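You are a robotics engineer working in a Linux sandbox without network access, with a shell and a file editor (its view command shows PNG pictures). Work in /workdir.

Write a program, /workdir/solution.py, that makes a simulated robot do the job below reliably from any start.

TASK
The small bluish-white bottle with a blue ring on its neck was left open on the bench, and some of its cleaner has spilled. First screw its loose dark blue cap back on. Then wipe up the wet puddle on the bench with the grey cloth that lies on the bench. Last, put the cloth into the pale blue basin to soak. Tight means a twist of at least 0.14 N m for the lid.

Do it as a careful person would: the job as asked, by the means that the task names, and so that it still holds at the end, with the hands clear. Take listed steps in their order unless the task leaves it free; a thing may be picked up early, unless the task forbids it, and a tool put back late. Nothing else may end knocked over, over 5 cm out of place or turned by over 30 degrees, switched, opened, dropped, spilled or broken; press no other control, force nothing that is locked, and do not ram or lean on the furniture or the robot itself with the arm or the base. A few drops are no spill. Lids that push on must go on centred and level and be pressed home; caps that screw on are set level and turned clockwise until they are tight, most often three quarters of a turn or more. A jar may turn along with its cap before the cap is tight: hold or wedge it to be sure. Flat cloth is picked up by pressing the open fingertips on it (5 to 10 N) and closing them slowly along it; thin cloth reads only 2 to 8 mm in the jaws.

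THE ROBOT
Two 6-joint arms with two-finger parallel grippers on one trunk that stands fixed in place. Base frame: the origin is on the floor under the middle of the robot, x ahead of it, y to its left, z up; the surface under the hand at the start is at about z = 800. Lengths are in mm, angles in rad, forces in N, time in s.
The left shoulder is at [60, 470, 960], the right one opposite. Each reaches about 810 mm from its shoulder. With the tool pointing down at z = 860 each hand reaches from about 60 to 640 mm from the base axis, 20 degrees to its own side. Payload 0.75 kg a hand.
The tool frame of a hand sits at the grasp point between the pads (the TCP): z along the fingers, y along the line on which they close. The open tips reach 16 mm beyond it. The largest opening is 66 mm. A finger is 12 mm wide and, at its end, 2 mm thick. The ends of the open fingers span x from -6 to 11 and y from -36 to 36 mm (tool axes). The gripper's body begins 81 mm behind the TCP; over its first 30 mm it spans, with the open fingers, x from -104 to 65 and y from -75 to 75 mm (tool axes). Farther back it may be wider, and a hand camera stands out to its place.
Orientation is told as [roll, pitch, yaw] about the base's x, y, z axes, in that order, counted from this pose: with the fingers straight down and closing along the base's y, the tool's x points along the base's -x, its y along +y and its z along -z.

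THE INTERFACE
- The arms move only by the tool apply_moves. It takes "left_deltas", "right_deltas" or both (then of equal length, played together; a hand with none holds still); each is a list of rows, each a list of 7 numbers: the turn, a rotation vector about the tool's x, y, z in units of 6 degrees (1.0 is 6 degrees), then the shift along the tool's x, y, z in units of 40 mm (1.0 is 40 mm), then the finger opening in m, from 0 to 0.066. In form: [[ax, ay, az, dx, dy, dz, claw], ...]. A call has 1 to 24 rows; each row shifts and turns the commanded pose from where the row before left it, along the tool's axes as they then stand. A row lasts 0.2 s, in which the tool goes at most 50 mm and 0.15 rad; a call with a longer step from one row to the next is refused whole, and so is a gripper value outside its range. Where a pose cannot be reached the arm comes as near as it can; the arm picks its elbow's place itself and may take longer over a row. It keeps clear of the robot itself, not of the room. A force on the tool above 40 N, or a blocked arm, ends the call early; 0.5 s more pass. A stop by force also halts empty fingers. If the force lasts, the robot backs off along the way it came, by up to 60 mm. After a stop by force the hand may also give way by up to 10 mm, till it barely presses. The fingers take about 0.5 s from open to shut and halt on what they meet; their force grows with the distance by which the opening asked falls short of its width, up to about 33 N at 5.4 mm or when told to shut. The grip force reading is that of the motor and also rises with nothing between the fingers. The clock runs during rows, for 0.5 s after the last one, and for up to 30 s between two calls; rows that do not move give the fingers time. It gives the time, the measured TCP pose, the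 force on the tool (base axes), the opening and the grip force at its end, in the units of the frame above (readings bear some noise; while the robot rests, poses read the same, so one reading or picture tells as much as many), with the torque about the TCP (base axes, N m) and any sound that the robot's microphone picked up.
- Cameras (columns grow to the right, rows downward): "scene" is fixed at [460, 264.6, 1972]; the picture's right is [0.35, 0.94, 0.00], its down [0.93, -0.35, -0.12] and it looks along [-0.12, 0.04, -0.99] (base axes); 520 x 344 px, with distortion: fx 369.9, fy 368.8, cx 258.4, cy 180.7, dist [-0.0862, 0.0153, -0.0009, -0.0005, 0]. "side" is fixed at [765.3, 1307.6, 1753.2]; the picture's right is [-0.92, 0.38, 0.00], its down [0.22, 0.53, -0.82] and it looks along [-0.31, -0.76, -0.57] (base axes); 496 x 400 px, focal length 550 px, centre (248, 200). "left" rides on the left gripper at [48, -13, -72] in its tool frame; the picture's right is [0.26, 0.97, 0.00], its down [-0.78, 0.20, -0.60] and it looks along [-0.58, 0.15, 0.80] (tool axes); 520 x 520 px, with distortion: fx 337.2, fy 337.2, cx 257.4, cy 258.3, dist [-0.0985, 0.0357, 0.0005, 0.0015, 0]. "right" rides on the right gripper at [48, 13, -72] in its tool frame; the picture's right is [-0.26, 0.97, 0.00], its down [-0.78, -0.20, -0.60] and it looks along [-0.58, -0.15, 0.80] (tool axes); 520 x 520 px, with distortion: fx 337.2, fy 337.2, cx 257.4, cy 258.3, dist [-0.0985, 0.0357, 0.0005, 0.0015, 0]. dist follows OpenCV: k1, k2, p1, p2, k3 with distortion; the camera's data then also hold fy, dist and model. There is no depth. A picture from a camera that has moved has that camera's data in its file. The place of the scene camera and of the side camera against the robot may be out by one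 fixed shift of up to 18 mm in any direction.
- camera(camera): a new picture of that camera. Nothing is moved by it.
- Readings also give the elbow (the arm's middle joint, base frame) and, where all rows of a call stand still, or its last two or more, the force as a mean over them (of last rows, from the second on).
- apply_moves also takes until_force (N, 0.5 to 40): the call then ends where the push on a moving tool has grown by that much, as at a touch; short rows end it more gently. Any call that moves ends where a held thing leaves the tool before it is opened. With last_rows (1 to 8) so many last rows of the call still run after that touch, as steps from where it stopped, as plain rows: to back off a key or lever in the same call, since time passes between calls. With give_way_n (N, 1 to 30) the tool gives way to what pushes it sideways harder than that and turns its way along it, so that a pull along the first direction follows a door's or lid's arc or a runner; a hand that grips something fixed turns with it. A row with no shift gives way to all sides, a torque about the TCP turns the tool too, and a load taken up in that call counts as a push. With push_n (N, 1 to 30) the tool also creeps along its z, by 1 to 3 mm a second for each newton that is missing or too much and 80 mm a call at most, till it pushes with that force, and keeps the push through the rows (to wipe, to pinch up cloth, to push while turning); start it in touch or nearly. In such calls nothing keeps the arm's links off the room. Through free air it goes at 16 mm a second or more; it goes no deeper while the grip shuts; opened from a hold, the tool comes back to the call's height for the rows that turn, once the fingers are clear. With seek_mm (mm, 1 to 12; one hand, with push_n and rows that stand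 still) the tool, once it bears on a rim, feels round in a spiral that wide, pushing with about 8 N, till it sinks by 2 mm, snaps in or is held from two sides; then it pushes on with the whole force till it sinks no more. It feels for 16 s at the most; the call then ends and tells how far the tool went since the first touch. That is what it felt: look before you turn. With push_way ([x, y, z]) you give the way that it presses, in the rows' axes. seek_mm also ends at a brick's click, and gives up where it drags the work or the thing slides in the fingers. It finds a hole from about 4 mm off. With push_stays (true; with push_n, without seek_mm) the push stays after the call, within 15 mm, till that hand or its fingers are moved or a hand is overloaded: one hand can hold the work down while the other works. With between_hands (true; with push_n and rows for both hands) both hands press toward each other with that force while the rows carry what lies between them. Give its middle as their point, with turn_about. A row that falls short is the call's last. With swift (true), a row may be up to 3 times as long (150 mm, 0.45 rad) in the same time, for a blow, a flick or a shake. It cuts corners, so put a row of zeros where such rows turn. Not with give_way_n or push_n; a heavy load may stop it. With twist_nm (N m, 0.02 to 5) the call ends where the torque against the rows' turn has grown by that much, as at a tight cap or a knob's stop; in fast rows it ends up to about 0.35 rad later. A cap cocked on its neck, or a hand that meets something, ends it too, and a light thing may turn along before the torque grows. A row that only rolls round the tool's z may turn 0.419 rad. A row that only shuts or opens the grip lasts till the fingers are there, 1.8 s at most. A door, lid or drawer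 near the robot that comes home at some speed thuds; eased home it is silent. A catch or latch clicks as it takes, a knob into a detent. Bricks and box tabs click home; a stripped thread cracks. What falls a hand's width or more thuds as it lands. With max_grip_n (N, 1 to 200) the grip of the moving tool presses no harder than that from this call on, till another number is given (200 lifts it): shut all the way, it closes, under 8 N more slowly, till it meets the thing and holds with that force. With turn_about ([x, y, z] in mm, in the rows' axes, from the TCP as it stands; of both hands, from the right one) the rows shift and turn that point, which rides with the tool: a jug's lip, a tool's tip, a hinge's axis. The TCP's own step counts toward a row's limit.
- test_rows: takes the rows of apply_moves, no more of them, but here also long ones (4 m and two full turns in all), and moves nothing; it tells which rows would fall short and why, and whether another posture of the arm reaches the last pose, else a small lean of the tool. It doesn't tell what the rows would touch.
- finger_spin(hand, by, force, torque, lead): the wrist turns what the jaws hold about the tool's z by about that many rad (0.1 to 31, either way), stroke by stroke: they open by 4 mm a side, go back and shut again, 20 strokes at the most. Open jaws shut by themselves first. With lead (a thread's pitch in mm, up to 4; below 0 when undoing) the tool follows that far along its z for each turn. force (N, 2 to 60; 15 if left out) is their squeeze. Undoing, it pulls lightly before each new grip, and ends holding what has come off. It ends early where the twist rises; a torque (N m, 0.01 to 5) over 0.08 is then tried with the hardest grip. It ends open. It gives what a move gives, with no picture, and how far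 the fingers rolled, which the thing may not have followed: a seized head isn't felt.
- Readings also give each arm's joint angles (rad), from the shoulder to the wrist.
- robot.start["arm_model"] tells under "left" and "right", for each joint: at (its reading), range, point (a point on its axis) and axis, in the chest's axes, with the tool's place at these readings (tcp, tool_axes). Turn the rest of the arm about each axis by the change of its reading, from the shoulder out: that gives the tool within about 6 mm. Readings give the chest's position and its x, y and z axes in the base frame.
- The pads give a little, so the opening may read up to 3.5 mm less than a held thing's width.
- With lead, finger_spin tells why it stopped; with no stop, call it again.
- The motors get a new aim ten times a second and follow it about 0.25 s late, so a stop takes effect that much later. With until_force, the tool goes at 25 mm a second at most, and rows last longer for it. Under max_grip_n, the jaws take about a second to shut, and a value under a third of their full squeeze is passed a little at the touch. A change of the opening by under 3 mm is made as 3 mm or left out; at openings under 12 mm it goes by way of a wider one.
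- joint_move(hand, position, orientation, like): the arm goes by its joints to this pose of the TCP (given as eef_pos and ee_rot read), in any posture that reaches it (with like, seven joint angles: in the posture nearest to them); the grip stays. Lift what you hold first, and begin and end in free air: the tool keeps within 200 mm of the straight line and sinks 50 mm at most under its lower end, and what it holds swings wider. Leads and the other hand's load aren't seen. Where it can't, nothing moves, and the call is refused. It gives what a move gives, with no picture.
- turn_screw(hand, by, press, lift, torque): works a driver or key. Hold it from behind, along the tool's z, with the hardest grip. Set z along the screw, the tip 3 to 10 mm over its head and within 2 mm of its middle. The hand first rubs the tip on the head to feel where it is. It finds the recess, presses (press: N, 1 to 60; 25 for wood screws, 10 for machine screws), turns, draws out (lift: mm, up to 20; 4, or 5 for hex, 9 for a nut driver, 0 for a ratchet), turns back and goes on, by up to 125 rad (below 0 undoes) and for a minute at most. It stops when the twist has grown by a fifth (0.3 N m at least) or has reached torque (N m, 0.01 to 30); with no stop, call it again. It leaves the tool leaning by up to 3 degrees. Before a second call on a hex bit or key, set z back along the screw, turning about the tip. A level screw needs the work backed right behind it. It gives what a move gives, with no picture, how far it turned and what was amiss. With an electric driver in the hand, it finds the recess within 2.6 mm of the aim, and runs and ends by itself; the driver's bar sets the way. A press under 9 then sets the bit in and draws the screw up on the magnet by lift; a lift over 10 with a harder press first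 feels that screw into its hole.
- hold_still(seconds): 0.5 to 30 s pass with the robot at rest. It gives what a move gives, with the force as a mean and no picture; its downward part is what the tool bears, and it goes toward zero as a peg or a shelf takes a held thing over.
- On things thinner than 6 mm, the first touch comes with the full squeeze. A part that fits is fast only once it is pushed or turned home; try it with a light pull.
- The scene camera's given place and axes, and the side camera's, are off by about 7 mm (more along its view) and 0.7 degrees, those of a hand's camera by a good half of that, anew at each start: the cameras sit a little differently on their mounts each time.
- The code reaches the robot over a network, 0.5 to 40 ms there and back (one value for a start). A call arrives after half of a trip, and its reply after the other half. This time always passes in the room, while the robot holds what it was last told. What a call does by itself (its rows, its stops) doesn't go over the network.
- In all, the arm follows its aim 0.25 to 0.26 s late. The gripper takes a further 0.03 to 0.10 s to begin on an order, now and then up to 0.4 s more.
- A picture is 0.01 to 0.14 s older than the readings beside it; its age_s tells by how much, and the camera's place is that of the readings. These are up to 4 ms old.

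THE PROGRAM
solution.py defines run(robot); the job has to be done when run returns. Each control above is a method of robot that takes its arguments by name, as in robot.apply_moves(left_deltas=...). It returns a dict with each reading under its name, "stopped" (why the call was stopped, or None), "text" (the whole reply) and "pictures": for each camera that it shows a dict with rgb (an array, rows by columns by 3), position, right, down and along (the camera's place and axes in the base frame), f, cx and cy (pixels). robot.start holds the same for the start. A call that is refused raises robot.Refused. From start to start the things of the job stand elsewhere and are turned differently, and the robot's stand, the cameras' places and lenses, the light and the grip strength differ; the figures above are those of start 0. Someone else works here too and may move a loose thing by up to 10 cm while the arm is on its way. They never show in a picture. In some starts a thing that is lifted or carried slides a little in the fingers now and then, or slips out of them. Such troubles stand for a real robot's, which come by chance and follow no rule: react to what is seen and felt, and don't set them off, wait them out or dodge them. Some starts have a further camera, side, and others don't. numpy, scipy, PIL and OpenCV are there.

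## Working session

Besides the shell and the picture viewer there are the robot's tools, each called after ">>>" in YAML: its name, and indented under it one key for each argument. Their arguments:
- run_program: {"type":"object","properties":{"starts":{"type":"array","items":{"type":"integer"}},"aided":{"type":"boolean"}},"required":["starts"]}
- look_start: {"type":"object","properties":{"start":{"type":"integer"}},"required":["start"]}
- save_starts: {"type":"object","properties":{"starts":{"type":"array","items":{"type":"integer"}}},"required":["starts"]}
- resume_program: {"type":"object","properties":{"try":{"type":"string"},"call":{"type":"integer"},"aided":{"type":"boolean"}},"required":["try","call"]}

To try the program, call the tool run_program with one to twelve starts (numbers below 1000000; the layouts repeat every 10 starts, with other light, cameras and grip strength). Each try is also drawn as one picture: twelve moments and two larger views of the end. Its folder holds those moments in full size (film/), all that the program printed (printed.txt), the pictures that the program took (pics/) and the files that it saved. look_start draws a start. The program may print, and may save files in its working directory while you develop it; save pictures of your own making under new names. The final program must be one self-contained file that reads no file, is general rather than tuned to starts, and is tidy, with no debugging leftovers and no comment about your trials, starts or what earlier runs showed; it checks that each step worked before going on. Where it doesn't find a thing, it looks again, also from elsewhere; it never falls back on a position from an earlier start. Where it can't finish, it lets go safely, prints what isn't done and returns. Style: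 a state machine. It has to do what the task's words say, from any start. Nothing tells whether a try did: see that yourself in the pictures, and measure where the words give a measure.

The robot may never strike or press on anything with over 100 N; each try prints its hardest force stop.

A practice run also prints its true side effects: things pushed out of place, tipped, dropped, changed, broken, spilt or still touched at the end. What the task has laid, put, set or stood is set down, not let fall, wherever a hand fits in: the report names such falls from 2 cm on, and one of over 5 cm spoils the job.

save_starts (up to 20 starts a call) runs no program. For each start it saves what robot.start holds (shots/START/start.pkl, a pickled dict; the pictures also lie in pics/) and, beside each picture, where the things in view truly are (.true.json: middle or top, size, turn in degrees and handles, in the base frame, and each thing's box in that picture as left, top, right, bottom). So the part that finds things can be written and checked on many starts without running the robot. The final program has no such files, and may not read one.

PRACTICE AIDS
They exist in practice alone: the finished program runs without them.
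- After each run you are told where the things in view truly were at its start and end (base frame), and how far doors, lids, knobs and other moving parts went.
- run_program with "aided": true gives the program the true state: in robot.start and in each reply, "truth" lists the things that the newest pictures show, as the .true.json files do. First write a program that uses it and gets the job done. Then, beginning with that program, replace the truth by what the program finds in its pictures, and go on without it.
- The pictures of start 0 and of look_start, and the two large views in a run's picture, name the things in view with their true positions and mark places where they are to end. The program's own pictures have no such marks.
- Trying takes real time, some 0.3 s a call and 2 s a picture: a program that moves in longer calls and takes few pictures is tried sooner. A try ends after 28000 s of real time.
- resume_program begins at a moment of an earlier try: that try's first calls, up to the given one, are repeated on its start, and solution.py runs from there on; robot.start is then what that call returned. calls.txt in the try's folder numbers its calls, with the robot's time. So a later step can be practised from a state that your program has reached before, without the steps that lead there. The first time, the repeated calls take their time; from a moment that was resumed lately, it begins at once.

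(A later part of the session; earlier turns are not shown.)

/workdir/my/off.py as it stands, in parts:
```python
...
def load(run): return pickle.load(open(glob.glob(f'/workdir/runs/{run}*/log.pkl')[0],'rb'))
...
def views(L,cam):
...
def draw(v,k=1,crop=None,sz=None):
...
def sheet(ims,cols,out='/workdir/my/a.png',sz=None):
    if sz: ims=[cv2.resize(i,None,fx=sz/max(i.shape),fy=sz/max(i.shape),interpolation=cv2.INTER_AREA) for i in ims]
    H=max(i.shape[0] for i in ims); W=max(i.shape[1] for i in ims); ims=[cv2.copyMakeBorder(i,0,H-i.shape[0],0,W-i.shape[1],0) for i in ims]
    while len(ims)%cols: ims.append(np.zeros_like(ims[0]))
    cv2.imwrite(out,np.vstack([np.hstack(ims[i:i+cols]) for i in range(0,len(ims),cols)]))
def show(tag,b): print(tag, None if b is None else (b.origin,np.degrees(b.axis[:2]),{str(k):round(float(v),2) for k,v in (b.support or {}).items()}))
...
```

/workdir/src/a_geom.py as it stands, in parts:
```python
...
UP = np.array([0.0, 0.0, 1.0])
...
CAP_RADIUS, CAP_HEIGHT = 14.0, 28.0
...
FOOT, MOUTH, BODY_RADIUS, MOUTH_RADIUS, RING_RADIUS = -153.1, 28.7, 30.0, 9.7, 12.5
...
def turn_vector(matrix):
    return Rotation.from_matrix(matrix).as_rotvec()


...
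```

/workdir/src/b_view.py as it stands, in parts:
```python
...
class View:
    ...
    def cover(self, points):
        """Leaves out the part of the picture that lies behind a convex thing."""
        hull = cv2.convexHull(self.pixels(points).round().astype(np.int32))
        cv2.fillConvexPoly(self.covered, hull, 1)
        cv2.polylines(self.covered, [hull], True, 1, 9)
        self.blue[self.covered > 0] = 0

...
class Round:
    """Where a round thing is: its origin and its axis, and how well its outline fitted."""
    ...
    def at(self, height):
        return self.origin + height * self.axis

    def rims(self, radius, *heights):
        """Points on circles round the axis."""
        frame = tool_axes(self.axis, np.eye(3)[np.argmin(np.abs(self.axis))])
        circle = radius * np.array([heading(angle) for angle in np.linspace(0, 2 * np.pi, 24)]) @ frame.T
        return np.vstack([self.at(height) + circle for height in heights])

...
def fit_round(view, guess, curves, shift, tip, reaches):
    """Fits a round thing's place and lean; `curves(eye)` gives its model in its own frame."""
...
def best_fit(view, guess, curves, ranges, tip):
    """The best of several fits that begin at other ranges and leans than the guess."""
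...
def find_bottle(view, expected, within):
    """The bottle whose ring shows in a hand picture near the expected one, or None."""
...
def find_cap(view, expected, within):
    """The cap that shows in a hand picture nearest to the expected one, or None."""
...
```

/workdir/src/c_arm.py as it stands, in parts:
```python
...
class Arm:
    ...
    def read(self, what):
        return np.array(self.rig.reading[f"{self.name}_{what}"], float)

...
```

```bash
cd /workdir && cut -c1-230 runs/016_start5/printed.txt | head -60; echo ------; cut -c1-230 runs/016_start4/printed.txt | head -100
```

```text
== prepare t=0.0 call=0
== survey t=2.5 call=4
  seen ('bottle', array([315. ,  77.5])) ('cap', array([311.5, 173.2])) ('cloth', array([518.3, -38.2])) ('puddle', array([424. , 151.4])) ('basin', array([511.1, 403.7])) []
== hold_bottle t=2.5 call=5
  [8] find_bottle (array([316.8,  70.4, 957.6]), array([ 1.3, -0.6]), {'ring': 0.99, 'body': 0.94, 'all': 0.95})
  [11] find_bottle (array([317.7,  70.9, 960.2]), array([ 1.5, -0.5]), {'ring': 0.99, 'body': 0.94, 'all': 0.95})
  [13] find_bottle (array([317. ,  72.9, 959.1]), array([ 1.3, -0.8]), {'ring': 0.98, 'body': 0.94, 'all': 0.95})
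  true ([315.0, 76.0, 892.0], 0, 117.0) ([310.0, 170.0, 814.0], 0, -90.0) ([519.0, -43.0, 818.0], None, None)
== pick_cap t=16.0 call=16
  [18] find_cap (array([309.1, 181.6, 809. ]), array([-0.2, -1.1]), {'body': 0.94, 'all': 0.94})
  [21] find_cap (array([310.3, 180.4, 807.8]), array([ 0.9, -1.9]), {'body': 0.95, 'all': 0.95})
  [23] find_cap (array([312. , 177.7, 811. ]), array([ 1.4, -1.4]), {'body': 0.94, 'all': 0.94})
  [28] find_cap (array([311.5, 178.5, 814.7]), array([ 2.6, -1.1]), {'body': 0.88, 'all': 0.88})
     in hand [0.7 0.2 3.1] [0.7 0.5] 26.6
  true ([315.0, 77.0, 891.0], 0, 118.0) ([309.0, 172.0, 1042.0], 1, -89.0) ([519.0, -43.0, 818.0], None, None)
== seat_cap t=33.4 call=30
  [35] find_cap (array([ 320.9,   84.7, 1045.2]), array([ 1.2, -2.3]), {'body': 0.88, 'all': 0.88})
     in hand [0.7 0.3 3.1] [1.3 0.3] 26.4
  [35] find_bottle (array([317. ,  86.1, 952.7]), array([ 0.5, -1.4]), {'ring': 0.99, 'body': 0.81, 'mouth': 0.98, 'all': 0.88})
  [38] find_cap (array([ 320.5,   92.8, 1023.7]), array([-0.5, -2.1]), {'body': 0.88, 'all': 0.88})
     in hand [0.7 0.3 3.1] [1.  0.5] 26.4
  [42] find_cap (array([ 317.2,   83.6, 1010.3]), array([-0.4, -2.4]), {'body': 0.89, 'all': 0.89})
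     in hand [0.7 0.2 3. ] [1.1 0.6] 26.4
  [46] find_cap None
  true ([315.0, 77.0, 892.0], 0, 118.0) ([314.0, 78.0, 997.0], 1, 126.0) ([519.0, -43.0, 818.0], None, None)
seat_cap: the cap has slipped
== recover t=49.7 call=46
== lay_down t=49.7 call=46
  [48] apply_moves: ['left hand out of reach, approached as far as the arm can: row 13 (row 13: the arm is stretched; short by 3.0 mm and 0.052 rad)']
  [49] apply_moves: ['left hand out of reach, approached as far as the arm can: row 1 (row 1: the arm is stretched; short by 4.0 mm and 0.052 rad)']
  true ([315.0, 78.0, 892.0], 0, 118.0) ([436.0, 75.0, 814.0], 0, 6.0) ([519.0, -43.0, 818.0], None, None)
  [56] apply_moves: ['left hand out of reach, approached as far as the arm can: row 4 (row 4: the arm is stretched; short by 15.0 mm and 0.0 rad)']
  true ([315.0, 78.0, 892.0], 0, 118.0) ([436.0, 75.0, 814.0], 0, 6.0) ([519.0, -43.0, 818.0], None, None)
== survey t=70.2 call=58
  seen ('bottle', array([315.6,  73.8])) ('cap', array([439.7,  78.7])) ('cloth', array([518.9, -37.4])) ('puddle', array([424. , 151.4])) ('basin', array([511.7, 404.2])) [array([ 0.6, -3.7,  0. ]), array([0.5, 4.6, 0. ])]
== pick_cap t=70.2 call=59
  [60] apply_moves: ['left hand out of reach, approached as far as the arm can: row 16 (row 16: the arm is stretched; short by 30.0 mm and 0.052 rad)']
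  [61] apply_moves: ['left hand out of reach, approached as far as the arm can: row 1 (row 1: the arm is stretched; short by 14.0 mm and 0.017 rad)']
  [62] apply_moves: ['left hand out of reach, approached as far as the arm can: row 1 (row 1: the arm is stretched; short by 15.0 mm and 0.017 rad)']
  [63] apply_moves: ['left hand out of reach, approached as far as the arm can: row 1 (row 1: the arm is stretched; short by 15.0 mm and 0.017 rad)']
  true ([315.0, 78.0, 891.0], 0, 118.0) ([436.0, 75.0, 814.0], 0, 6.0) ([519.0, -43.0, 818.0], None, None)
pick_cap: the left hand does not reach its goal
== recover t=76.3 call=63
  true ([315.0, 78.0, 891.0], 0, 118.0) ([436.0, 75.0, 814.0], 0, 6.0) ([519.0, -43.0, 818.0], None, None)
== survey t=80.5 call=66
  seen ('bottle', array([315.6,  73.8])) ('cap', array([439.7,  78.5])) ('cloth', array([518.6, -38.2])) ('puddle', array([424. , 151.4])) ('basin', array([511.6, 404.1])) [array([ 0.6, -3.7,  0. ]), array([0.5, 4.6, 0. ])]
== pick_cap t=80.5 call=67
  [68] apply_moves: ['left hand out of reach, approached as far as the arm can: row 16 (row 16: the arm is stretched; short by 29.0 mm and 0.052 rad)']
  [69] apply_moves: ['left hand out of reach, approached as far as the arm can: row 1 (row 1: the arm is stretched; short by 14.0 mm and 0.017 rad)']
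  [70] apply_moves: ['left hand out of reach, approached as far as the arm can: row 1 (row 1: the arm is stretched; short by 28.0 mm and 0.035 rad)']
  [71] apply_moves: ['left hand out of reach, approached as far as the arm can: row 1 (row 1: the arm is stretched; short by 27.0 mm and 0.035 rad)']
  true ([315.0, 78.0, 891.0], 0, 118.0) ([436.0, 75.0, 814.0], 0, 6.0) ([519.0, -43.0, 818.0], None, None)
pick_cap: the left hand does not reach its goal
== recover t=86.7 call=71
  true ([315.0, 78.0, 891.0], 0, 118.0) ([436.0, 75.0, 814.0], 0, 6.0) ([519.0, -43.0, 818.0], None, None)
== survey t=90.9 call=74
  seen ('bottle', array([315.6,  73.8])) ('cap', array([439.9,  78.7])) ('cloth', array([518.5, -37.5])) ('puddle', array([424. , 151.4])) ('basin', array([511.6, 404.1])) [array([ 0.6, -3.7,  0. ]), array([0.5, 4.6, 0. ])]
== pick_cap t=90.9 call=75
  [76] apply_moves: ['left hand out of reach, approached as far as the arm can: row 16 (row 16: the arm is stretched; short by 28.0 mm and 0.052 rad)']
  [77] apply_moves: ['left hand out of reach, approached as far as the arm can: row 1 (row 1: the arm is stretched; short by 15.0 mm and 0.017 rad)']
------
== prepare t=0.0 call=0
== survey t=2.8 call=4
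  seen ('bottle', array([292.5,  20. ])) ('cap', array([366.2, 125.3])) ('cloth', array([569.6, -91.7])) ('puddle', array([477.9, 105.7])) ('basin', array([432.3, 460.3])) []
== hold_bottle t=2.8 call=5
  [8] find_bottle (array([267.6,  29.2, 947.2]), array([-1.8,  2.6]), {'ring': 0.99, 'body': 0.95, 'all': 0.96})
  [11] find_bottle (array([270.1,  30.5, 949.7]), array([-1.8,  2.7]), {'ring': 0.98, 'body': 0.95, 'all': 0.95})
  [13] find_bottle (array([272.3,  28.5, 950.1]), array([-2.2,  2.4]), {'ring': 0.98, 'body': 0.94, 'all': 0.95})
  true ([287.0, 18.0, 892.0], 0, 124.0) ([360.0, 120.0, 814.0], 0, -90.0) ([569.0, -93.0, 818.0], None, None)
== pick_cap t=16.6 call=16
  [18] find_cap (array([372. , 116.5, 811.4]), array([-6.5,  0.7]), {'body': 0.99, 'all': 0.99})
  [22] find_cap (array([367.1, 116.1, 810.8]), array([-10.2,  -4.2]), {'body': 0.97, 'all': 0.97})
  [24] find_cap (array([359.8, 111.7, 816.2]), array([-3.9,  0.2]), {'body': 0.93, 'all': 0.93})
  [28] find_cap (array([359.3, 113.6, 814.9]), array([-1.6,  0.1]), {'body': 0.83, 'all': 0.83})
     in hand [0.7 0.4 9.5] [-2.2  0.4] 26.4
  true ([288.0, 19.0, 892.0], 0, 124.0) ([359.0, 118.0, 1035.0], 1, -91.0) ([569.0, -93.0, 818.0], None, None)
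== seat_cap t=33.2 call=30
  [33] find_cap (array([ 273.1,   39.3, 1046. ]), array([-3.8,  1.5]), {'body': 0.8, 'all': 0.8})
     in hand [0.6 0.4 9.6] [-1.3  0.4] 26.4
  [33] find_bottle (array([291.9,  10.1, 955.7]), array([-2.6,  0.9]), {'ring': 0.96, 'body': 0.87, 'mouth': 0.69, 'all': 0.85})
  [35] find_cap (array([ 290.6,   18.8, 1029.2]), array([-3. , -1.2]), {'body': 0.83, 'all': 0.83})
     in hand [1.5 0.  8.6] [ 1.8 -0.4] 26.4
  [40] find_cap (array([ 288.5,   12.8, 1007.7]), array([-3.1, -1.5]), {'body': 0.87, 'all': 0.87})
     in hand [1.6 0.  8.5] [ 1.9 -0.4] 26.4
  [42] find_cap (array([ 288.4,   11.8, 1001. ]), array([-3.3, -1.7]), {'body': 0.86, 'all': 0.86})
     in hand [ 1.6 -0.   8.5] [ 2.1 -0.4] 26.4
  true ([288.0, 19.0, 891.0], 0, 125.0) ([288.0, 19.0, 975.0], 0, -8.0) ([569.0, -93.0, 818.0], None, None)
== tighten t=47.6 call=44
  [46] twist 0.065 j6 1.51 z 986.1 
  [47] twist 0.107 j6 -0.89 z 984.2 
  [48] apply_moves: ['stopped in row 17 (left hand): the torque grew by the amount asked; the commanded pose is now the measured one']
  [48] twist -0.147 j6 -2.44 z 983.1 stopped in row 17 (left hand): the torque grew by the amount
  [49] twist 0.470 j6 -2.47 z 983.1 
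  turned 4.767999999999999
  true ([289.0, 17.0, 892.0], 0, 122.0) ([289.0, 18.0, 973.0], 0, 80.0) ([569.0, -93.0, 818.0], None, None)
== release_bottle t=69.6 call=55
== slide_bottle t=69.6 call=55 [274.8  25.8 800. ]
  true ([289.0, 17.0, 892.0], 0, 122.0) ([289.0, 18.0, 973.0], 0, 80.0) ([569.0, -93.0, 818.0], None, None)
  seen ('bottle', array([274.8,  25.8])) ('cap', array([359.8, 111.7])) ('cloth', array([557.7, -95.6])) ('puddle', array([477.9, 105.7])) ('basin', array([420.3, 456.3])) [array([-17.7,   5.8,   0. ]), array([ -6.4, -13.6,   0. ]
  true ([289.0, 17.0, 891.0], 0, 122.0) None ([569.0, -93.0, 818.0], None, None)
== survey t=78.6 call=61
  seen ('bottle', array([277.3,  25.8])) ('cap', array([359.8, 111.7])) ('cloth', array([552.1, -88.4])) ('puddle', array([477.9, 105.7])) ('basin', array([414.6, 463.4])) [array([-17.7,   5.8,   0. ]), array([ -6.4, -13.6,   0. ]
== pick_cloth t=78.6 call=62
  [72] cloth [522.2 -47.6 867.6] 9.0
  true ([289.0, 17.0, 891.0], 0, 122.0) ([289.0, 17.0, 972.0], 0, 80.0) ([550.0, -76.0, 843.0], None, None)
== wipe t=99.3 call=72
  [73] apply_moves: ['left hand out of reach, approached as far as the arm can: row 6 (row 6: the arm is stretched; short by 26.0 mm and 0.105 rad)']
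  [74] apply_moves: ['left hand out of reach, approached as far as the arm can: row 1 (row 1: the arm is stretched; short by 16.0 mm and 0.122 rad)']
  [75] apply_moves: ['left hand out of reach, approached as far as the arm can: row 1 (row 1: the arm is stretched; short by 16.0 mm and 0.122 rad)']
  [76] apply_moves: ['left hand out of reach, approached as far as the arm can: row 3 (row 3: the arm is stretched; short by 2.0 mm and 0.07 rad)']
  [77] apply_moves: ['left hand out of reach, approached as far as the arm can: row 20 (row 20: joint 6 at its end (1 is at the shoulder); short by 1.0 mm and 0.052 rad)']
  true ([289.0, 17.0, 891.0], 0, 122.0) ([289.0, 17.0, 972.0], 0, 80.0) ([499.0, 48.0, 935.0], None, None)
wipe: the left hand does not reach its goal
== recover t=109.4 call=77
== lay_down t=109.4 call=77
  [78] apply_moves: ['left hand out of reach, approached as far as the arm can: row 2 (row 2: joint 6 at its end (1 is at the shoulder); short by 17.0 mm and 0.0 rad)']
  [79] apply_moves: ['left hand out of reach, approached as far as the arm can: row 5 (row 5: the arm is stretched; short by 1.0 mm and 0.07 rad)']
  [80] apply_moves: ['left hand out of reach, approached as far as the arm can: row 4 (row 4: the arm is stretched; short by 1.0 mm and 0.14 rad)']
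  [81] apply_moves: ['left hand out of reach, approached as far as the arm can: row 3 (row 3: the arm is stretched; short by 2.0 mm and 0.07 rad)']
  [82] apply_moves: ['left hand out of reach, approached as far as the arm can: row 3 (row 3: the arm is stretched; short by 2.0 mm and 0.07 rad)']
  true ([289.0, 17.0, 891.0], 0, 122.0) ([289.0, 17.0, 972.0], 0, 80.0) ([456.0, 64.0, 825.0], None, None)
  [90] apply_moves: ['left hand out of reach, approached as far as the arm can: row 4 (row 4: the arm is stretched; short by 23.0 mm and 0.0 rad)']
  true ([289.0, 17.0, 891.0], 0, 122.0) None ([461.0, 71.0, 824.0], None, None)
== survey t=132.9 call=93
  seen ('bottle', array([277.3,  25.8])) ('cap', array([359.8, 111.7])) ('cloth', array([450.4,  80.2])) ('puddle', array([477.9, 105.7])) ('basin', array([414.5, 463.5])) [array([-17.7,   5.8,   0. ]), array([ -6.4, -13.6,   0. ]
== pick_cloth t=132.9 call=94
  [106] cloth [455.5  77.7 896.6] 17.1
  true ([289.0, 17.0, 891.0], 0, 122.0) ([289.0, 17.0, 972.0], 0, 80.0) ([465.0, 77.0, 877.0], None, None)
== wipe t=152.7 call=106
  [107] apply_moves: ['left hand out of reach, approached as far as the arm can: row 23 (row 23: joint 6 at its end (1 is at the shoulder); short by 4.0 mm and 0.14 rad)']
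  [108] apply_moves: ['left hand out of reach, approached as far as the arm can: row 1 (row 1: joint 6 at its end (1 is at the shoulder); short by 3.0 mm and 0.14 rad)']
  [109] apply_moves: ['left hand out of reach, approached as far as the arm can: row 3 (row 3: the arm is stretched; short by 4.0 mm and 0.14 rad)']
  [110] apply_moves: ['left hand out of reach, approached as far as the arm can: row 2 (row 2: the arm is stretched; short by 3.0 mm and 0.14 rad)']
  [111] apply_moves: ['left hand out of reach, approached as far as the arm can: row 3 (row 3: the arm is stretched; short by 4.0 mm and 0.14 rad)']
  [112] apply_moves: ['left hand out of reach, approached as far as the arm can: row 2 (row 2: joint 6 at its end (1 is at the shoulder); short by 2.0 mm and 0.14 rad)']
  true ([289.0, 17.0, 891.0], 0, 122.0) ([289.0, 17.0, 972.0], 0, 80.0) ([464.0, 91.0, 946.0], None, None)
wipe: the left hand does not reach its goal
== recover t=163.8 call=112
== lay_down t=163.8 call=112
  [113] apply_moves: ['left hand out of reach, approached as far as the arm can: row 1 (row 1: joint 6 at its end (1 is at the shoulder); short by 18.0 mm and 0.0 rad)']
  [114] apply_moves: ['left hand out of reach, approached as far as the arm can: row 1 (row 1: joint 6 at its end (1 is at the shoulder); short by 2.0 mm and 0.14 rad)']
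  [115] apply_moves: ['left hand out of reach, approached as far as the arm can: row 1 (row 1: joint 6 at its end (1 is at the shoulder); short by 2.0 mm and 0.14 rad)']
  [116] apply_moves: ['left hand out of reach, approached as far as the arm can: row 1 (row 1: joint 6 at its end (1 is at the shoulder); short by 2.0 mm and 0.14 rad)']
  [117] apply_moves: ['left hand out of reach, approached as far as the arm can: row 1 (row 1: joint 6 at its end (1 is at the shoulder); short by 2.0 mm and 0.14 rad)']
  [118] apply_moves: ['left hand out of reach, approached as far as the arm can: row 1 (row 1: joint 6 at its end (1 is at the shoulder); short by 16.0 mm and 0.0 rad)']
  true ([289.0, 17.0, 891.0], 0, 122.0) ([289.0, 17.0, 972.0], 0, 80.0) ([460.0, 91.0, 964.0], None, None)
clearing the left hand: the left hand does not reach its goal
  true ([289.0, 17.0, 891.0], 0, 122.0) ([289.0, 17.0, 972.0], 0, 80.0) ([459.0, 91.0, 961.0], None, None)
== survey t=170.0 call=119
  seen ('bottle', array([277.3,  25.8])) ('cap', array([359.8, 111.7])) ('cloth', array([448. , 114.6])) ('puddle', array([477.9, 105.7])) ('basin', array([414.3, 464.2])) [array([-17.7,   5.8,   0. ]), array([ -6.4, -13.6,   0. ]
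== pick_cloth t=170.0 call=120
  [130] cloth [451.4 109.  900. ] 18.3
  true ([289.0, 17.0, 891.0], 0, 122.0) ([289.0, 17.0, 972.0], 0, 80.0) ([446.0, 105.0, 864.0], None, None)
== wipe t=189.6 call=130
  [131] apply_moves: ['left hand out of reach, approached as far as the arm can: row 23 (row 23: joint 6 at its end (1 is at the shoulder); short by 4.0 mm and 0.14 rad)']
  [132] apply_moves: ['left hand out of reach, approached as far as the arm can: row 1 (row 1: joint 6 at its end (1 is at the shoulder); short by 4.0 mm and 0.14 rad)']
  [133] apply_moves: ['left hand out of reach, approached as far as the arm can: row 1 (row 1: joint 6 at its end (1 is at the shoulder); short by 2.0 mm and 0.14 rad)']
  [134] apply_moves: ['left hand out of reach, approached as far as the arm can: row 7 (row 7: the arm is stretched; short by 3.0 mm and 0.122 rad)']
  [135] apply_moves: ['left hand out of reach, approached as far as the arm can: row 2 (row 2: the arm is stretched; short by 4.0 mm and 0.14 rad)']
  true ([289.0, 17.0, 891.0], 0, 122.0) ([289.0, 17.0, 972.0], 0, 80.0) ([488.0, 101.0, 941.0], None, None)
wipe: the left hand does not reach its goal
```

```bash
cd /workdir && cat my/off.py my/m.py; ls runs/016_start1 runs/016_start1/pics | head -80; sed -n 36,60p runs/016_start1/calls.txt | cut -c1-200
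```

```text
import glob,pickle,sys
for f in sorted(glob.glob('/workdir/src/[a-z]_*.py')): exec(compile(open(f).read(),f,'exec'))
np.set_printoptions(precision=1, suppress=True, linewidth=170)
def load(run): return pickle.load(open(glob.glob(f'/workdir/runs/{run}*/log.pkl')[0],'rb'))
def pose(e,h): return np.array(e['reading'][h+'_eef_pos']),Rotation.from_euler('xyz',e['reading'][h+'_ee_rot']).as_matrix()@FINGERS_DOWN
def views(L,cam):
    out=[]
    for i,e in enumerate(L):
        if e['pictures'] and cam in e['pictures']:
            v=View(e['pictures'][cam]); v.e=e; v.i=i+1
            if cam in('left','right'):
                v.tcp,v.tool=pose(e,cam); m=e['mounts'][cam]
                if m is not None: v.eye,v.axes=v.tcp+v.tool@m[0],m[1]@v.tool.T
            out.append(v)
    return out
LAST=[]
_fo=fit_outline
def fit_outline(view,curves,project,*a):
    x,s=_fo(view,curves,project,*a); view.last=[(project(x,p),k) for p,k in curves(x) if len(p)>1]; return x,s
def draw(v,k=1,crop=None,sz=None):
    im=cv2.resize(v.rgb[...,::-1].astype(np.uint8),None,fx=k,fy=k,interpolation=cv2.INTER_CUBIC); cs=getattr(v,'last',[])
    for px,kind in cs:
        for q in px: cv2.circle(im,tuple(np.round(q*k+(k-1)/2).astype(int).tolist()),1,(0,0,255),-1)
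    if crop:
        q=np.vstack([p for p,_ in cs]).mean(0)*k if cs else np.array(im.shape[1::-1])/2
        q=np.clip(q-crop/2,0,np.array(im.shape[1::-1])-crop).astype(int); im=im[q[1]:q[1]+crop,q[0]:q[0]+crop].copy()
    cv2.putText(im,str(getattr(v,'i','')),(3,14),0,0.5,(0,0,255),1)
    return im
def sheet(ims,cols,out='/workdir/my/a.png',sz=None):
    if sz: ims=[cv2.resize(i,None,fx=sz/max(i.shape),fy=sz/max(i.shape),interpolation=cv2.INTER_AREA) for i in ims]
    H=max(i.shape[0] for i in ims); W=max(i.shape[1] for i in ims); ims=[cv2.copyMakeBorder(i,0,H-i.shape[0],0,W-i.shape[1],0) for i in ims]
    while len(ims)%cols: ims.append(np.zeros_like(ims[0]))
    cv2.imwrite(out,np.vstack([np.hstack(ims[i:i+cols]) for i in range(0,len(ims),cols)]))
def show(tag,b): print(tag, None if b is None else (b.origin,np.degrees(b.axis[:2]),{str(k):round(float(v),2) for k,v in (b.support or {}).items()}))
import json,os
def shot(s):
    st=pickle.load(open(f'/workdir/shots/{s}/start.pkl','rb')); T={}
    for f in glob.glob(f'/workdir/shots/{s}/pics/*.true.json'):
        for t in json.load(open(f))['things']: T[t['name'].split()[-1]]=t
    return st,T
def shots(): return sorted(int(d) for d in os.listdir('/workdir/shots') if os.path.exists(f'/workdir/shots/{d}/start.pkl'))
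import sys,cv2,numpy as np,os
# usage: m.py out cols size files...
out,cols,sz=sys.argv[1],int(sys.argv[2]),int(sys.argv[3]); ims=[]
for f in sys.argv[4:]:
    crop=None
    if ':' in f: f,c=f.split(':'); crop=list(map(int,c.split(',')))
    im=cv2.imread(f)
    if crop: im=im[crop[1]:crop[3],crop[0]:crop[2]]
    k=sz/max(im.shape[:2]); im=cv2.resize(im,None,fx=k,fy=k,interpolation=cv2.INTER_CUBIC if k>1 else cv2.INTER_AREA)
    c=np.zeros((sz,sz,3),np.uint8); c[:im.shape[0],:im.shape[1]]=im[:sz,:sz]
    cv2.putText(c,os.path.basename(f)[:-4],(3,14),0,0.45,(0,0,255),1); ims.append(c)
while len(ims)%cols: ims.append(np.zeros((sz,sz,3),np.uint8))
cv2.imwrite(out,np.vstack([np.hstack(ims[i:i+cols]) for i in range(0,len(ims),cols)]))
runs/016_start1:
calls.txt
film
film.png
log.pkl
pics
printed.txt
solution.py

runs/016_start1/pics:
000_left.json
000_left.png
000_right.json
000_right.png
000_scene.json
000_scene.png
000_side.json
000_side.png
002_left.json
002_left.png
004_right.json
004_right.png
005_scene.json
005_scene.png
009_right.json
009_right.png
012_right.json
012_right.png
015_right.json
015_right.png
022_left.json
022_left.png
026_left.json
026_left.png
030_left.json
030_left.png
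039_left.json
039_left.png
048_left.json
048_left.png
051_left.json
051_left.png
057_left.json
057_left.png
063_left.json
063_left.png
084_scene.json
084_scene.png
086_left.json
086_left.png
090_left.json
090_left.png
092_left.json
092_left.png
097_left.json
097_left.png
104_left.json
104_left.png
107_left.json
107_left.png
112_left.json
112_left.png
115_left.json
115_left.png
136_scene.json
136_scene.png
138_left.json
138_left.png
142_left.json
142_left.png
144_left.json
144_left.png
150_left.json
150_left.png
157_left.json
157_left.png
160_left.json
160_left.png
165_left.json
165_left.png
36 36.9 s apply_moves
37 37.9 s apply_moves
38 41.4 s apply_moves
39 42.1 s apply_moves
40 42.9 s apply_moves
41 42.9 s camera
42 44.6 s apply_moves
43 45.8 s apply_moves
44 45.8 s camera
45 47.0 s apply_moves
46 47.9 s apply_moves
47 48.6 s apply_moves
48 49.4 s apply_moves
49 49.4 s camera
50 50.6 s apply_moves
51 51.5 s apply_moves
52 52.2 s apply_moves
53 52.9 s apply_moves
54 53.0 s camera
55 54.3 s apply_moves
56 56.4 s apply_moves
57 58.6 s apply_moves
58 75.5 s apply_moves
59 76.5 s apply_moves
60 80.2 s apply_moves
```

```bash
cd /workdir && cat > my/c1.py <<'E'
exec(open('/workdir/my/off.py').read())
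L=load(sys.argv[1]); lo,hi=int(sys.argv[2]),int(sys.argv[3])
V=[v for v in views(L,'left') if lo<=v.i<=hi]
ims=[];b=None
for v in V:
    T={t['name'].split()[-1]:t for t in v.e['reading'].get('truth',[])}
    print(v.i,'tcp',v.tcp,'true',T.get('bottle',{}).get('centre'),T.get('lid',{}).get('centre'))
    e=Round(v.tcp+7*v.tool[:,2],-v.tool[:,2])
    c=find_cap(v,e,20); show('  cap',c); last=[]
    if c is not None:
        fit_round(v,c,cap_curves,1,0.01,(2,)); last=v.last
        v.cover(c.rims(CAP_RADIUS,-14,14))
    if b is None: b=find_bottle(v,Round([*T['bottle']['centre'][:2],953],UP),50)
    else: b=best_fit(v,b,bottle_curves,(1,),0.03)
    show('  bottle',b); print('   mouth',b.at(MOUTH))
    fit_round(v,b,bottle_curves,1,0.01,(2,)); v.last=v.last+last
    ims.append(draw(v,2,700))
sheet(ims,2)
E
python3 my/c1.py 016_start1 41 54
```

```text
41 tcp [ 315.4   45.8 1054.8] true [296.0, 49.0, 892.0] [318.0, 56.0, 1048.0]
  cap (array([ 315.7,   45.5, 1047.2]), array([-2.7, -1.5]), {'body': 0.93, 'all': 0.93})
  bottle (array([300.5,  35.4, 951.2]), array([-3.1,  1. ]), {'ring': 0.99, 'body': 0.87, 'mouth': 0.94, 'all': 0.9})
   mouth [298.9  35.9 979.9]
44 tcp [ 298.3   44.5 1031.3] true [296.0, 49.0, 892.0] [301.0, 55.0, 1025.0]
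  cap (array([ 298.6,   44.3, 1023.7]), array([-3.1, -1.7]), {'body': 0.9, 'all': 0.9})
  bottle (array([298.6,  37.2, 951.3]), array([-2.9,  1.3]), {'ring': 0.99, 'body': 0.78, 'mouth': 0.87, 'all': 0.83})
   mouth [297.1  37.9 980. ]
49 tcp [ 294.6   40.2 1019.6] true [296.0, 49.0, 892.0] [297.0, 50.0, 1013.0]
  cap (array([ 294.8,   40. , 1011.9]), array([-3., -1.]), {'body': 0.91, 'all': 0.91})
  bottle (array([297.6,  38.6, 951.3]), array([-2.9,  1.1]), {'ring': 0.95, 'body': 0.93, 'mouth': 0.28, 'all': 0.93})
   mouth [296.1  39.2 980. ]
54 tcp [ 295.1   40.1 1004.1] true [296.0, 50.0, 892.0] [297.0, 50.0, 998.0]
  cap (array([295.3,  39.9, 996.5]), array([-2.6, -2.1]), {'body': 0.92, 'all': 0.92})
  bottle (array([296.5,  39.1, 951.3]), array([-3.2,  1.2]), {'ring': 0.95, 'body': 0.9, 'mouth': 0.0, 'all': 0.91})
   mouth [294.9  39.7 979.9]
```

View /workdir/my/a.png

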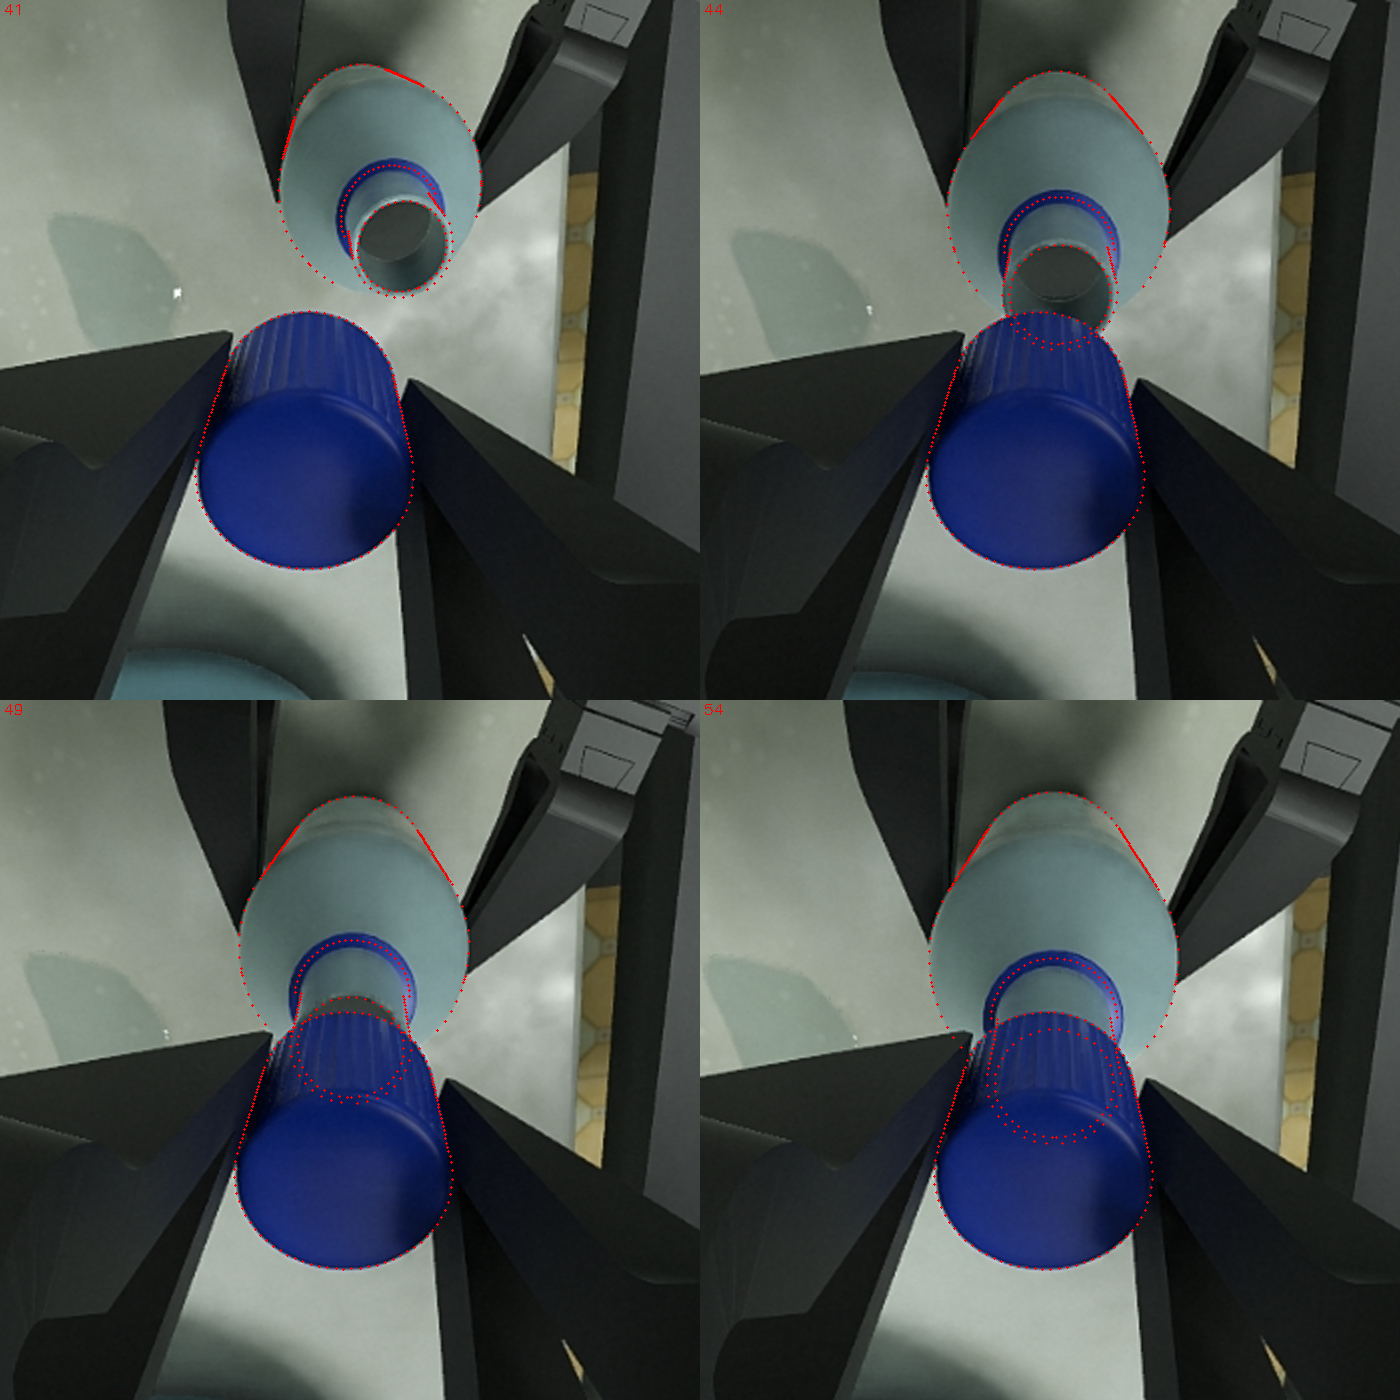

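```bash
cd /workdir && cat > my/r.py <<'E'
exec(open('/workdir/my/off.py').read())
L=load(sys.argv[1]); lo,hi=int(sys.argv[2]),int(sys.argv[3]); h=sys.argv[4] if len(sys.argv)>4 else 'left'
for i in range(lo,min(hi,len(L))+1):
    e=L[i-1]; r=e['reading']; T={t['name'].split()[-1]:t for t in r.get('truth',[])}
    a={k:(len(v) if 'deltas' in k else v) for k,v in e['args'].items() if k not in('like','orientation','position')}
    g=lambda n: (T[n]['centre'],T[n].get('tilt'),T[n].get('yaw')) if n in T else None
    print(i,e['control'][:5],a,'t',r['t'],r[h+'_eef_pos'],'F',r[h+'_ft_force'],'op',r[h+'_opening'],'| B',g('bottle'),'C',g('lid'),(r['stopped'] or '')[:70])
E
python3 my/r.py 016_start1 53 60; python3 my/r.py 016_start1 96 102; python3 my/r.py 016_start1 145 151; for s in 4 6 7 8 9; do echo; grep -B3 -m1 "== tighten" runs/016_start$s/printed.txt | cut -c1-200; n=$(grep -m1 "== tighten" runs/016_start$s/printed.txt | sed 's/.*call=//'); python3 my/r.py 016_start$s $((n-3)) $n; done
```

```text
53 apply {'left_deltas': 1} t 52.9 [295.1, 40.1, 1004.1] F [-0.3, -1.1, 0.8] op 26.3 | B ([296.0, 50.0, 892.0], 0, -107.0) C ([297.0, 50.0, 998.0], 1, 20.0) 
54 camer {'camera': 'left'} t 52.9 [295.1, 40.1, 1004.1] F [-0.3, -1.1, 0.8] op 26.3 | B ([296.0, 50.0, 892.0], 0, -107.0) C ([297.0, 50.0, 998.0], 1, 20.0) 
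55 apply {'left_deltas': 6, 'until_force': 8} t 54.3 [296.4, 38.2, 1003.4] F [1.9, -4.9, 1.9] op 26.3 | B ([295.0, 49.0, 892.0], 0, -107.0) C ([299.0, 48.0, 997.0], 0, 20.0) stopped in row 3 (left hand): the force on the tool changed by as much
56 apply {'left_deltas': 8, 'push_n': 6} t 56.4 [296.5, 38.1, 1003.5] F [5.5, -12.7, 13.7] op 26.3 | B ([295.0, 49.0, 892.0], 0, -107.0) C ([299.0, 48.0, 997.0], 0, 20.0) 
57 apply {'left_deltas': 8, 'push_n': 6} t 58.6 [296.4, 38.1, 1003.4] F [4.9, -11.4, 11.7] op 26.3 | B ([295.0, 49.0, 892.0], 0, -107.0) C ([299.0, 48.0, 997.0], 0, 20.0) 
58 apply {'left_deltas': 8, 'push_n': 6, 'seek_mm': 4} t 75.5 [302.4, 37.9, 1001.8] F [4.6, -6.9, 24.4] op 26.3 | B ([295.0, 47.0, 892.0], 2, -107.0) C ([305.0, 48.0, 997.0], 1, 17.0) 
59 apply {'left_deltas': 2} t 76.5 [301.8, 37.7, 1026.5] F [-11.5, 21.9, -10.2] op 26.3 | B ([295.0, 47.0, 892.0], 1, -107.0) C ([304.0, 48.0, 1022.0], 3, 17.0) 
60 apply {'left_deltas': 16} t 80.2 [342.5, 134.1, 1036.0] F [14.0, -17.5, 6.3] op 26.3 | B ([295.0, 47.0, 892.0], 1, -107.0) C ([344.0, 141.0, 1029.0], 2, -106.0) 
96 apply {'left_deltas': 1} t 120.2 [294.1, 36.7, 1001.8] F [2.8, -7.5, 6.8] op 26.3 | B ([295.0, 47.0, 892.0], 1, -107.0) C ([296.0, 47.0, 998.0], 1, -132.0) 
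97 camer {'camera': 'left'} t 120.2 [294.1, 36.7, 1001.8] F [2.8, -7.5, 6.8] op 26.3 | B ([295.0, 47.0, 892.0], 1, -107.0) C ([297.0, 47.0, 998.0], 1, -132.0) 
98 apply {'left_deltas': 6, 'until_force': 8} t 121.5 [293.8, 37.9, 1001.7] F [-8.8, 18.1, -9.5] op 26.3 | B ([295.0, 47.0, 892.0], 0, -107.0) C ([296.0, 48.0, 998.0], 2, -132.0) stopped in row 3 (left hand): the force on the tool changed by as much
99 apply {'left_deltas': 8, 'push_n': 6} t 123.7 [294.8, 36.1, 1000.8] F [1.7, -3.9, 10.4] op 26.3 | B ([295.0, 47.0, 892.0], 0, -107.0) C ([297.0, 46.0, 997.0], 1, -132.0) 
100 apply {'left_deltas': 8, 'push_n': 6} t 125.8 [294.9, 35.8, 1000.5] F [7.6, -15.2, 21.8] op 26.3 | B ([295.0, 47.0, 892.0], 0, -107.0) C ([297.0, 46.0, 997.0], 1, -132.0) 
101 apply {'left_deltas': 8, 'push_n': 6, 'seek_mm': 4} t 142.6 [300.5, 34.3, 998.2] F [-7.1, 16.4, 17.2] op 26.6 | B ([296.0, 45.0, 892.0], 2, -107.0) C ([303.0, 45.0, 997.0], 2, -135.0) 
102 apply {'left_deltas': 2} t 143.5 [299.1, 32.2, 1020.0] F [-11.5, 22.9, -9.7] op 26.6 | B ([295.0, 45.0, 892.0], 1, -107.0) C ([302.0, 43.0, 1019.0], 3, -135.0) 
145 apply {'left_deltas': 1} t 193.3 [293.9, 38.1, 1004.6] F [3.6, -7.1, -3.7] op 26.3 | B ([294.0, 46.0, 892.0], 0, -106.0) C ([296.0, 47.0, 997.0], 1, -139.0) 
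146 camer {'camera': 'left'} t 193.3 [293.9, 38.1, 1004.6] F [3.6, -7.1, -3.7] op 26.3 | B ([294.0, 46.0, 892.0], 0, -106.0) C ([296.0, 47.0, 997.0], 1, -139.0) 
147 apply {'left_deltas': 6, 'until_force': 8} t 194.6 [294.0, 37.7, 1004.4] F [9.2, -17.7, 10.7] op 26.3 | B ([294.0, 46.0, 892.0], 0, -106.0) C ([296.0, 47.0, 997.0], 1, -139.0) stopped in row 2 (left hand): the force on the tool changed by as much
148 apply {'left_deltas': 8, 'push_n': 6} t 196.7 [293.5, 37.8, 1004.5] F [8.6, -17.0, 14.0] op 26.3 | B ([294.0, 46.0, 892.0], 0, -106.0) C ([295.0, 47.0, 997.0], 2, -139.0) 
149 apply {'left_deltas': 8, 'push_n': 6} t 198.8 [293.4, 37.6, 1004.4] F [7.6, -16.2, 14.9] op 26.3 | B ([294.0, 46.0, 892.0], 0, -106.0) C ([295.0, 46.0, 997.0], 2, -139.0) 
150 apply {'left_deltas': 8, 'push_n': 6, 'seek_mm': 4} t 203.0 [293.0, 36.2, 983.1] F [-1.1, 1.4, -1.0] op 26.3 | B ([295.0, 45.0, 892.0], 0, -106.0) C ([295.0, 45.0, 976.0], 0, -138.0) stopped in row 8 (left hand): it sank and bears again, or is held from
151 apply {'left_deltas': 3, 'max_grip_n': 200} t 204.1 [292.9, 36.1, 983.2] F [-1.0, 2.6, -1.3] op 25.9 | B ([295.0, 45.0, 892.0], 0, -106.0) C ([295.0, 45.0, 976.0], 0, -138.0) 

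  [42] find_cap (array([ 288.4,   11.8, 1001. ]), array([-3.3, -1.7]), {'body': 0.86, 'all': 0.86})
     in hand [ 1.6 -0.   8.5] [ 2.1 -0.4] 26.4
  true ([288.0, 19.0, 891.0], 0, 125.0) ([288.0, 19.0, 975.0], 0, -8.0) ([569.0, -93.0, 818.0], None, None)
== tighten t=47.6 call=44
41 apply {'left_deltas': 1} t 43.2 [288.6, 13.3, 1009.5] F [10.7, -20.9, 7.4] op 26.4 | B ([288.0, 20.0, 892.0], 0, 124.0) C ([288.0, 20.0, 999.0], 1, -9.0) 
42 camer {'camera': 'left'} t 43.2 [288.6, 13.3, 1009.5] F [10.7, -20.9, 7.4] op 26.4 | B ([288.0, 20.0, 892.0], 0, 124.0) C ([288.0, 20.0, 999.0], 1, -9.0) 
43 apply {'left_deltas': 7, 'until_force': 8} t 45.5 [288.3, 11.8, 987.6] F [9.4, -18.1, 5.9] op 26.4 | B ([288.0, 19.0, 892.0], 0, 125.0) C ([289.0, 19.0, 977.0], 1, -8.0) 
44 apply {'left_deltas': 8, 'push_n': 6} t 47.6 [288.0, 12.5, 986.5] F [8.7, -17.3, 14.6] op 26.4 | B ([288.0, 19.0, 891.0], 0, 125.0) C ([288.0, 19.0, 975.0], 0, -8.0) 

  [46] find_cap (array([267.6,  81.1, 990.5]), array([-3.7, -5.1]), {'body': 0.88, 'all': 0.88})
     in hand [ 0.   3.1 14.3] [ 1.9 -0.4] 26.3
  true ([262.0, 74.0, 892.0], 1, 11.0) ([263.0, 75.0, 976.0], 1, -11.0) ([519.0, -43.0, 818.0], None, None)
== tighten t=53.5 call=49
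46 camer {'camera': 'left'} t 47.9 [269.6, 79.1, 1004.8] F [2.9, -3.0, 6.0] op 26.3 | B ([262.0, 75.0, 892.0], 0, 11.0) C ([262.0, 76.0, 999.0], 1, -11.0) 
47 apply {'left_deltas': 7, 'until_force': 8} t 49.3 [269.2, 80.1, 1003.3] F [-6.7, 11.9, -6.6] op 26.3 | B ([262.0, 74.0, 892.0], 0, 11.0) C ([262.0, 77.0, 998.0], 5, -11.0) stopped in row 3 (left hand): the force on the tool changed by as much
48 apply {'left_deltas': 8, 'push_n': 6} t 51.4 [269.7, 78.7, 986.6] F [0.0, -2.5, 6.7] op 26.3 | B ([262.0, 74.0, 892.0], 0, 11.0) C ([263.0, 76.0, 981.0], 5, -11.0) 
49 apply {'left_deltas': 8, 'push_n': 6} t 53.5 [269.9, 78.5, 981.0] F [-0.2, -1.4, 8.3] op 26.3 | B ([262.0, 74.0, 892.0], 1, 11.0) C ([263.0, 75.0, 976.0], 1, -11.0) 

  [49] find_cap (array([ 325.1,   70.3, 1000.9]), array([ 5.2, -0.9]), {'body': 0.89, 'all': 0.89})
     in hand [-1.1  0.   6.1] [ 2.4 -1.1] 26.3
  true ([326.0, 65.0, 892.0], 1, -21.0) ([326.0, 67.0, 976.0], 1, 21.0) ([519.0, -93.0, 818.0], None, None)
== tighten t=56.2 call=51
48 apply {'left_deltas': 1} t 52.8 [325.4, 69.4, 1007.0] F [5.4, -10.0, -1.2] op 26.3 | B ([327.0, 64.0, 892.0], 1, -21.0) C ([327.0, 66.0, 997.0], 1, 20.0) 
49 camer {'camera': 'left'} t 52.8 [325.4, 69.4, 1007.0] F [5.4, -10.0, -1.2] op 26.3 | B ([327.0, 64.0, 892.0], 1, -21.0) C ([327.0, 66.0, 997.0], 1, 20.0) 
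50 apply {'left_deltas': 6, 'until_force': 8} t 54.1 [325.2, 69.7, 1001.9] F [8.0, -13.1, 3.6] op 26.3 | B ([327.0, 64.0, 892.0], 1, -21.0) C ([327.0, 66.0, 992.0], 1, 20.0) stopped in row 3 (left hand): the force on the tool changed by as much
51 apply {'left_deltas': 8, 'push_n': 6} t 56.2 [324.7, 70.0, 985.6] F [11.3, -15.8, 11.7] op 26.3 | B ([326.0, 65.0, 892.0], 1, -21.0) C ([326.0, 67.0, 976.0], 1, 21.0) 

  [47] find_cap (array([ 291.4,   36.2, 1002.3]), array([1.2, 1.4]), {'body': 0.88, 'all': 0.88})
     in hand [-0.2  0.1  8.5] [ 1.6 -0.3] 26.2
  true ([296.0, 37.0, 892.0], 1, -13.0) ([296.0, 38.0, 976.0], 1, 14.0) ([519.0, -93.0, 818.0], None, None)
== tighten t=51.5 call=49
46 apply {'left_deltas': 1} t 48.1 [291.7, 36.5, 1010.8] F [6.5, -12.4, 0.2] op 26.2 | B ([296.0, 37.0, 892.0], 0, -13.0) C ([296.0, 39.0, 999.0], 1, 14.0) 
47 camer {'camera': 'left'} t 48.1 [291.7, 36.5, 1010.8] F [6.5, -12.4, 0.2] op 26.2 | B ([296.0, 37.0, 892.0], 0, -13.0) C ([296.0, 39.0, 999.0], 1, 14.0) 
48 apply {'left_deltas': 7, 'until_force': 8} t 49.4 [292.0, 36.3, 1007.9] F [5.1, -10.0, 2.7] op 26.2 | B ([296.0, 37.0, 892.0], 0, -13.0) C ([296.0, 39.0, 996.0], 1, 14.0) stopped in row 3 (left hand): the force on the tool changed by as much
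49 apply {'left_deltas': 8, 'push_n': 6} t 51.5 [292.1, 36.0, 987.0] F [9.6, -17.2, 10.0] op 26.2 | B ([296.0, 37.0, 892.0], 1, -13.0) C ([296.0, 38.0, 976.0], 1, 14.0) 

  [47] find_cap (array([308.2,  36.5, 998.9]), array([2.4, 0.7]), {'body': 0.9, 'all': 0.9})
     in hand [-1.3  0.2  6.9] [ 1.1 -0.5] 26.7
  true ([313.0, 36.0, 892.0], 0, 3.0) ([313.0, 35.0, 976.0], 0, 5.0) ([569.0, -43.0, 818.0], None, None)
== tighten t=51.4 call=49
46 apply {'left_deltas': 1} t 46.7 [308.3, 35.5, 1005.9] F [3.6, -7.0, 7.7] op 26.7 | B ([313.0, 36.0, 892.0], 0, 3.0) C ([312.0, 36.0, 998.0], 0, 6.0) 
47 camer {'camera': 'left'} t 46.7 [308.3, 35.5, 1005.9] F [3.6, -7.0, 7.7] op 26.7 | B ([313.0, 36.0, 892.0], 0, 3.0) C ([312.0, 36.0, 998.0], 0, 6.0) 
48 apply {'left_deltas': 6, 'until_force': 8} t 49.2 [309.0, 35.3, 983.5] F [-8.2, 11.7, -6.7] op 26.7 | B ([313.0, 36.0, 892.0], 0, 3.0) C ([313.0, 36.0, 976.0], 0, 5.0) stopped in row 6 (left hand): the force on the tool changed by as much
49 apply {'left_deltas': 8, 'push_n': 6} t 51.4 [309.3, 35.0, 983.5] F [-6.0, 11.4, -0.7] op 26.7 | B ([313.0, 36.0, 892.0], 0, 3.0) C ([313.0, 35.0, 976.0], 0, 5.0) 
```

```bash
cd /workdir && cat > my/c2.py <<'E'
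exec(open('/workdir/my/off.py').read())
ims=[]
for a in sys.argv[1:]:
    run,cam,idx=a.split(':'); L=load(run)
    for v in views(L,cam):
        if v.i in map(int,idx.split(',')): ims.append(draw(v))
sheet(ims,min(3,len(ims)))
E
python3 my/c2.py 016_start2:left:2,30,33 016_start5:left:46 016_start6:left:2,46; python3 - <<'E'
import pickle,numpy as np
st=pickle.load(open('/workdir/shots/0/start.pkl','rb'))
for k,v in st['arm_model']['left'].items(): print(k,np.round(v,3).tolist())
exec(open('/workdir/my/off.py').read())
for s in '1 2 4 5 6 7 8 9'.split():
    L=load('016_start'+s); m=L[-1]['mounts']
    print(s,m['left'][0],m['right'][0],np.degrees(turn_vector(m['left'][1]@load('015')[-1]['mounts']['left'][1].T)))
E
```

```text
at [0.641, -0.14, 0.0, 1.438, 0.0, 1.852, 0.64]
range [[-3.054, 3.054], [-1.815, 1.222], [0.0, 0.0], [0.035, 3.107], [-3.054, 3.054], [-1.833, 2.199], [-3.054, 3.054]]
point [[60.0, 470.0, -48.0], [60.0, 470.0, 0.0], [60.0, 470.0, 0.0], [73.8, 459.7, 305.4], [228.2, 344.4, 359.1], [305.4, 286.8, 385.9], [304.6, 287.3, 281.2]]
axis [[0.0, 0.0, -1.0], [0.598, 0.801, 0.0], [0.0, 0.0, 0.0], [0.598, 0.801, 0.0], [-0.772, 0.576, -0.268], [0.598, 0.801, 0.0], [0.007, -0.006, 1.0]]Traceback (most recent call last):
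  File "<stdin>", line 3, in <module>
    return _wrapfunc(a, 'round', decimals=decimals, out=out)
    return _wrapit(obj, method, *args, **kwds)
    result = getattr(arr, method)(*args, **kwds)
numpy._core._exceptions._UFuncOutputCastingError: Cannot cast ufunc 'multiply' output from dtype('float64') to dtype('bool') with casting rule 'same_kind'
```

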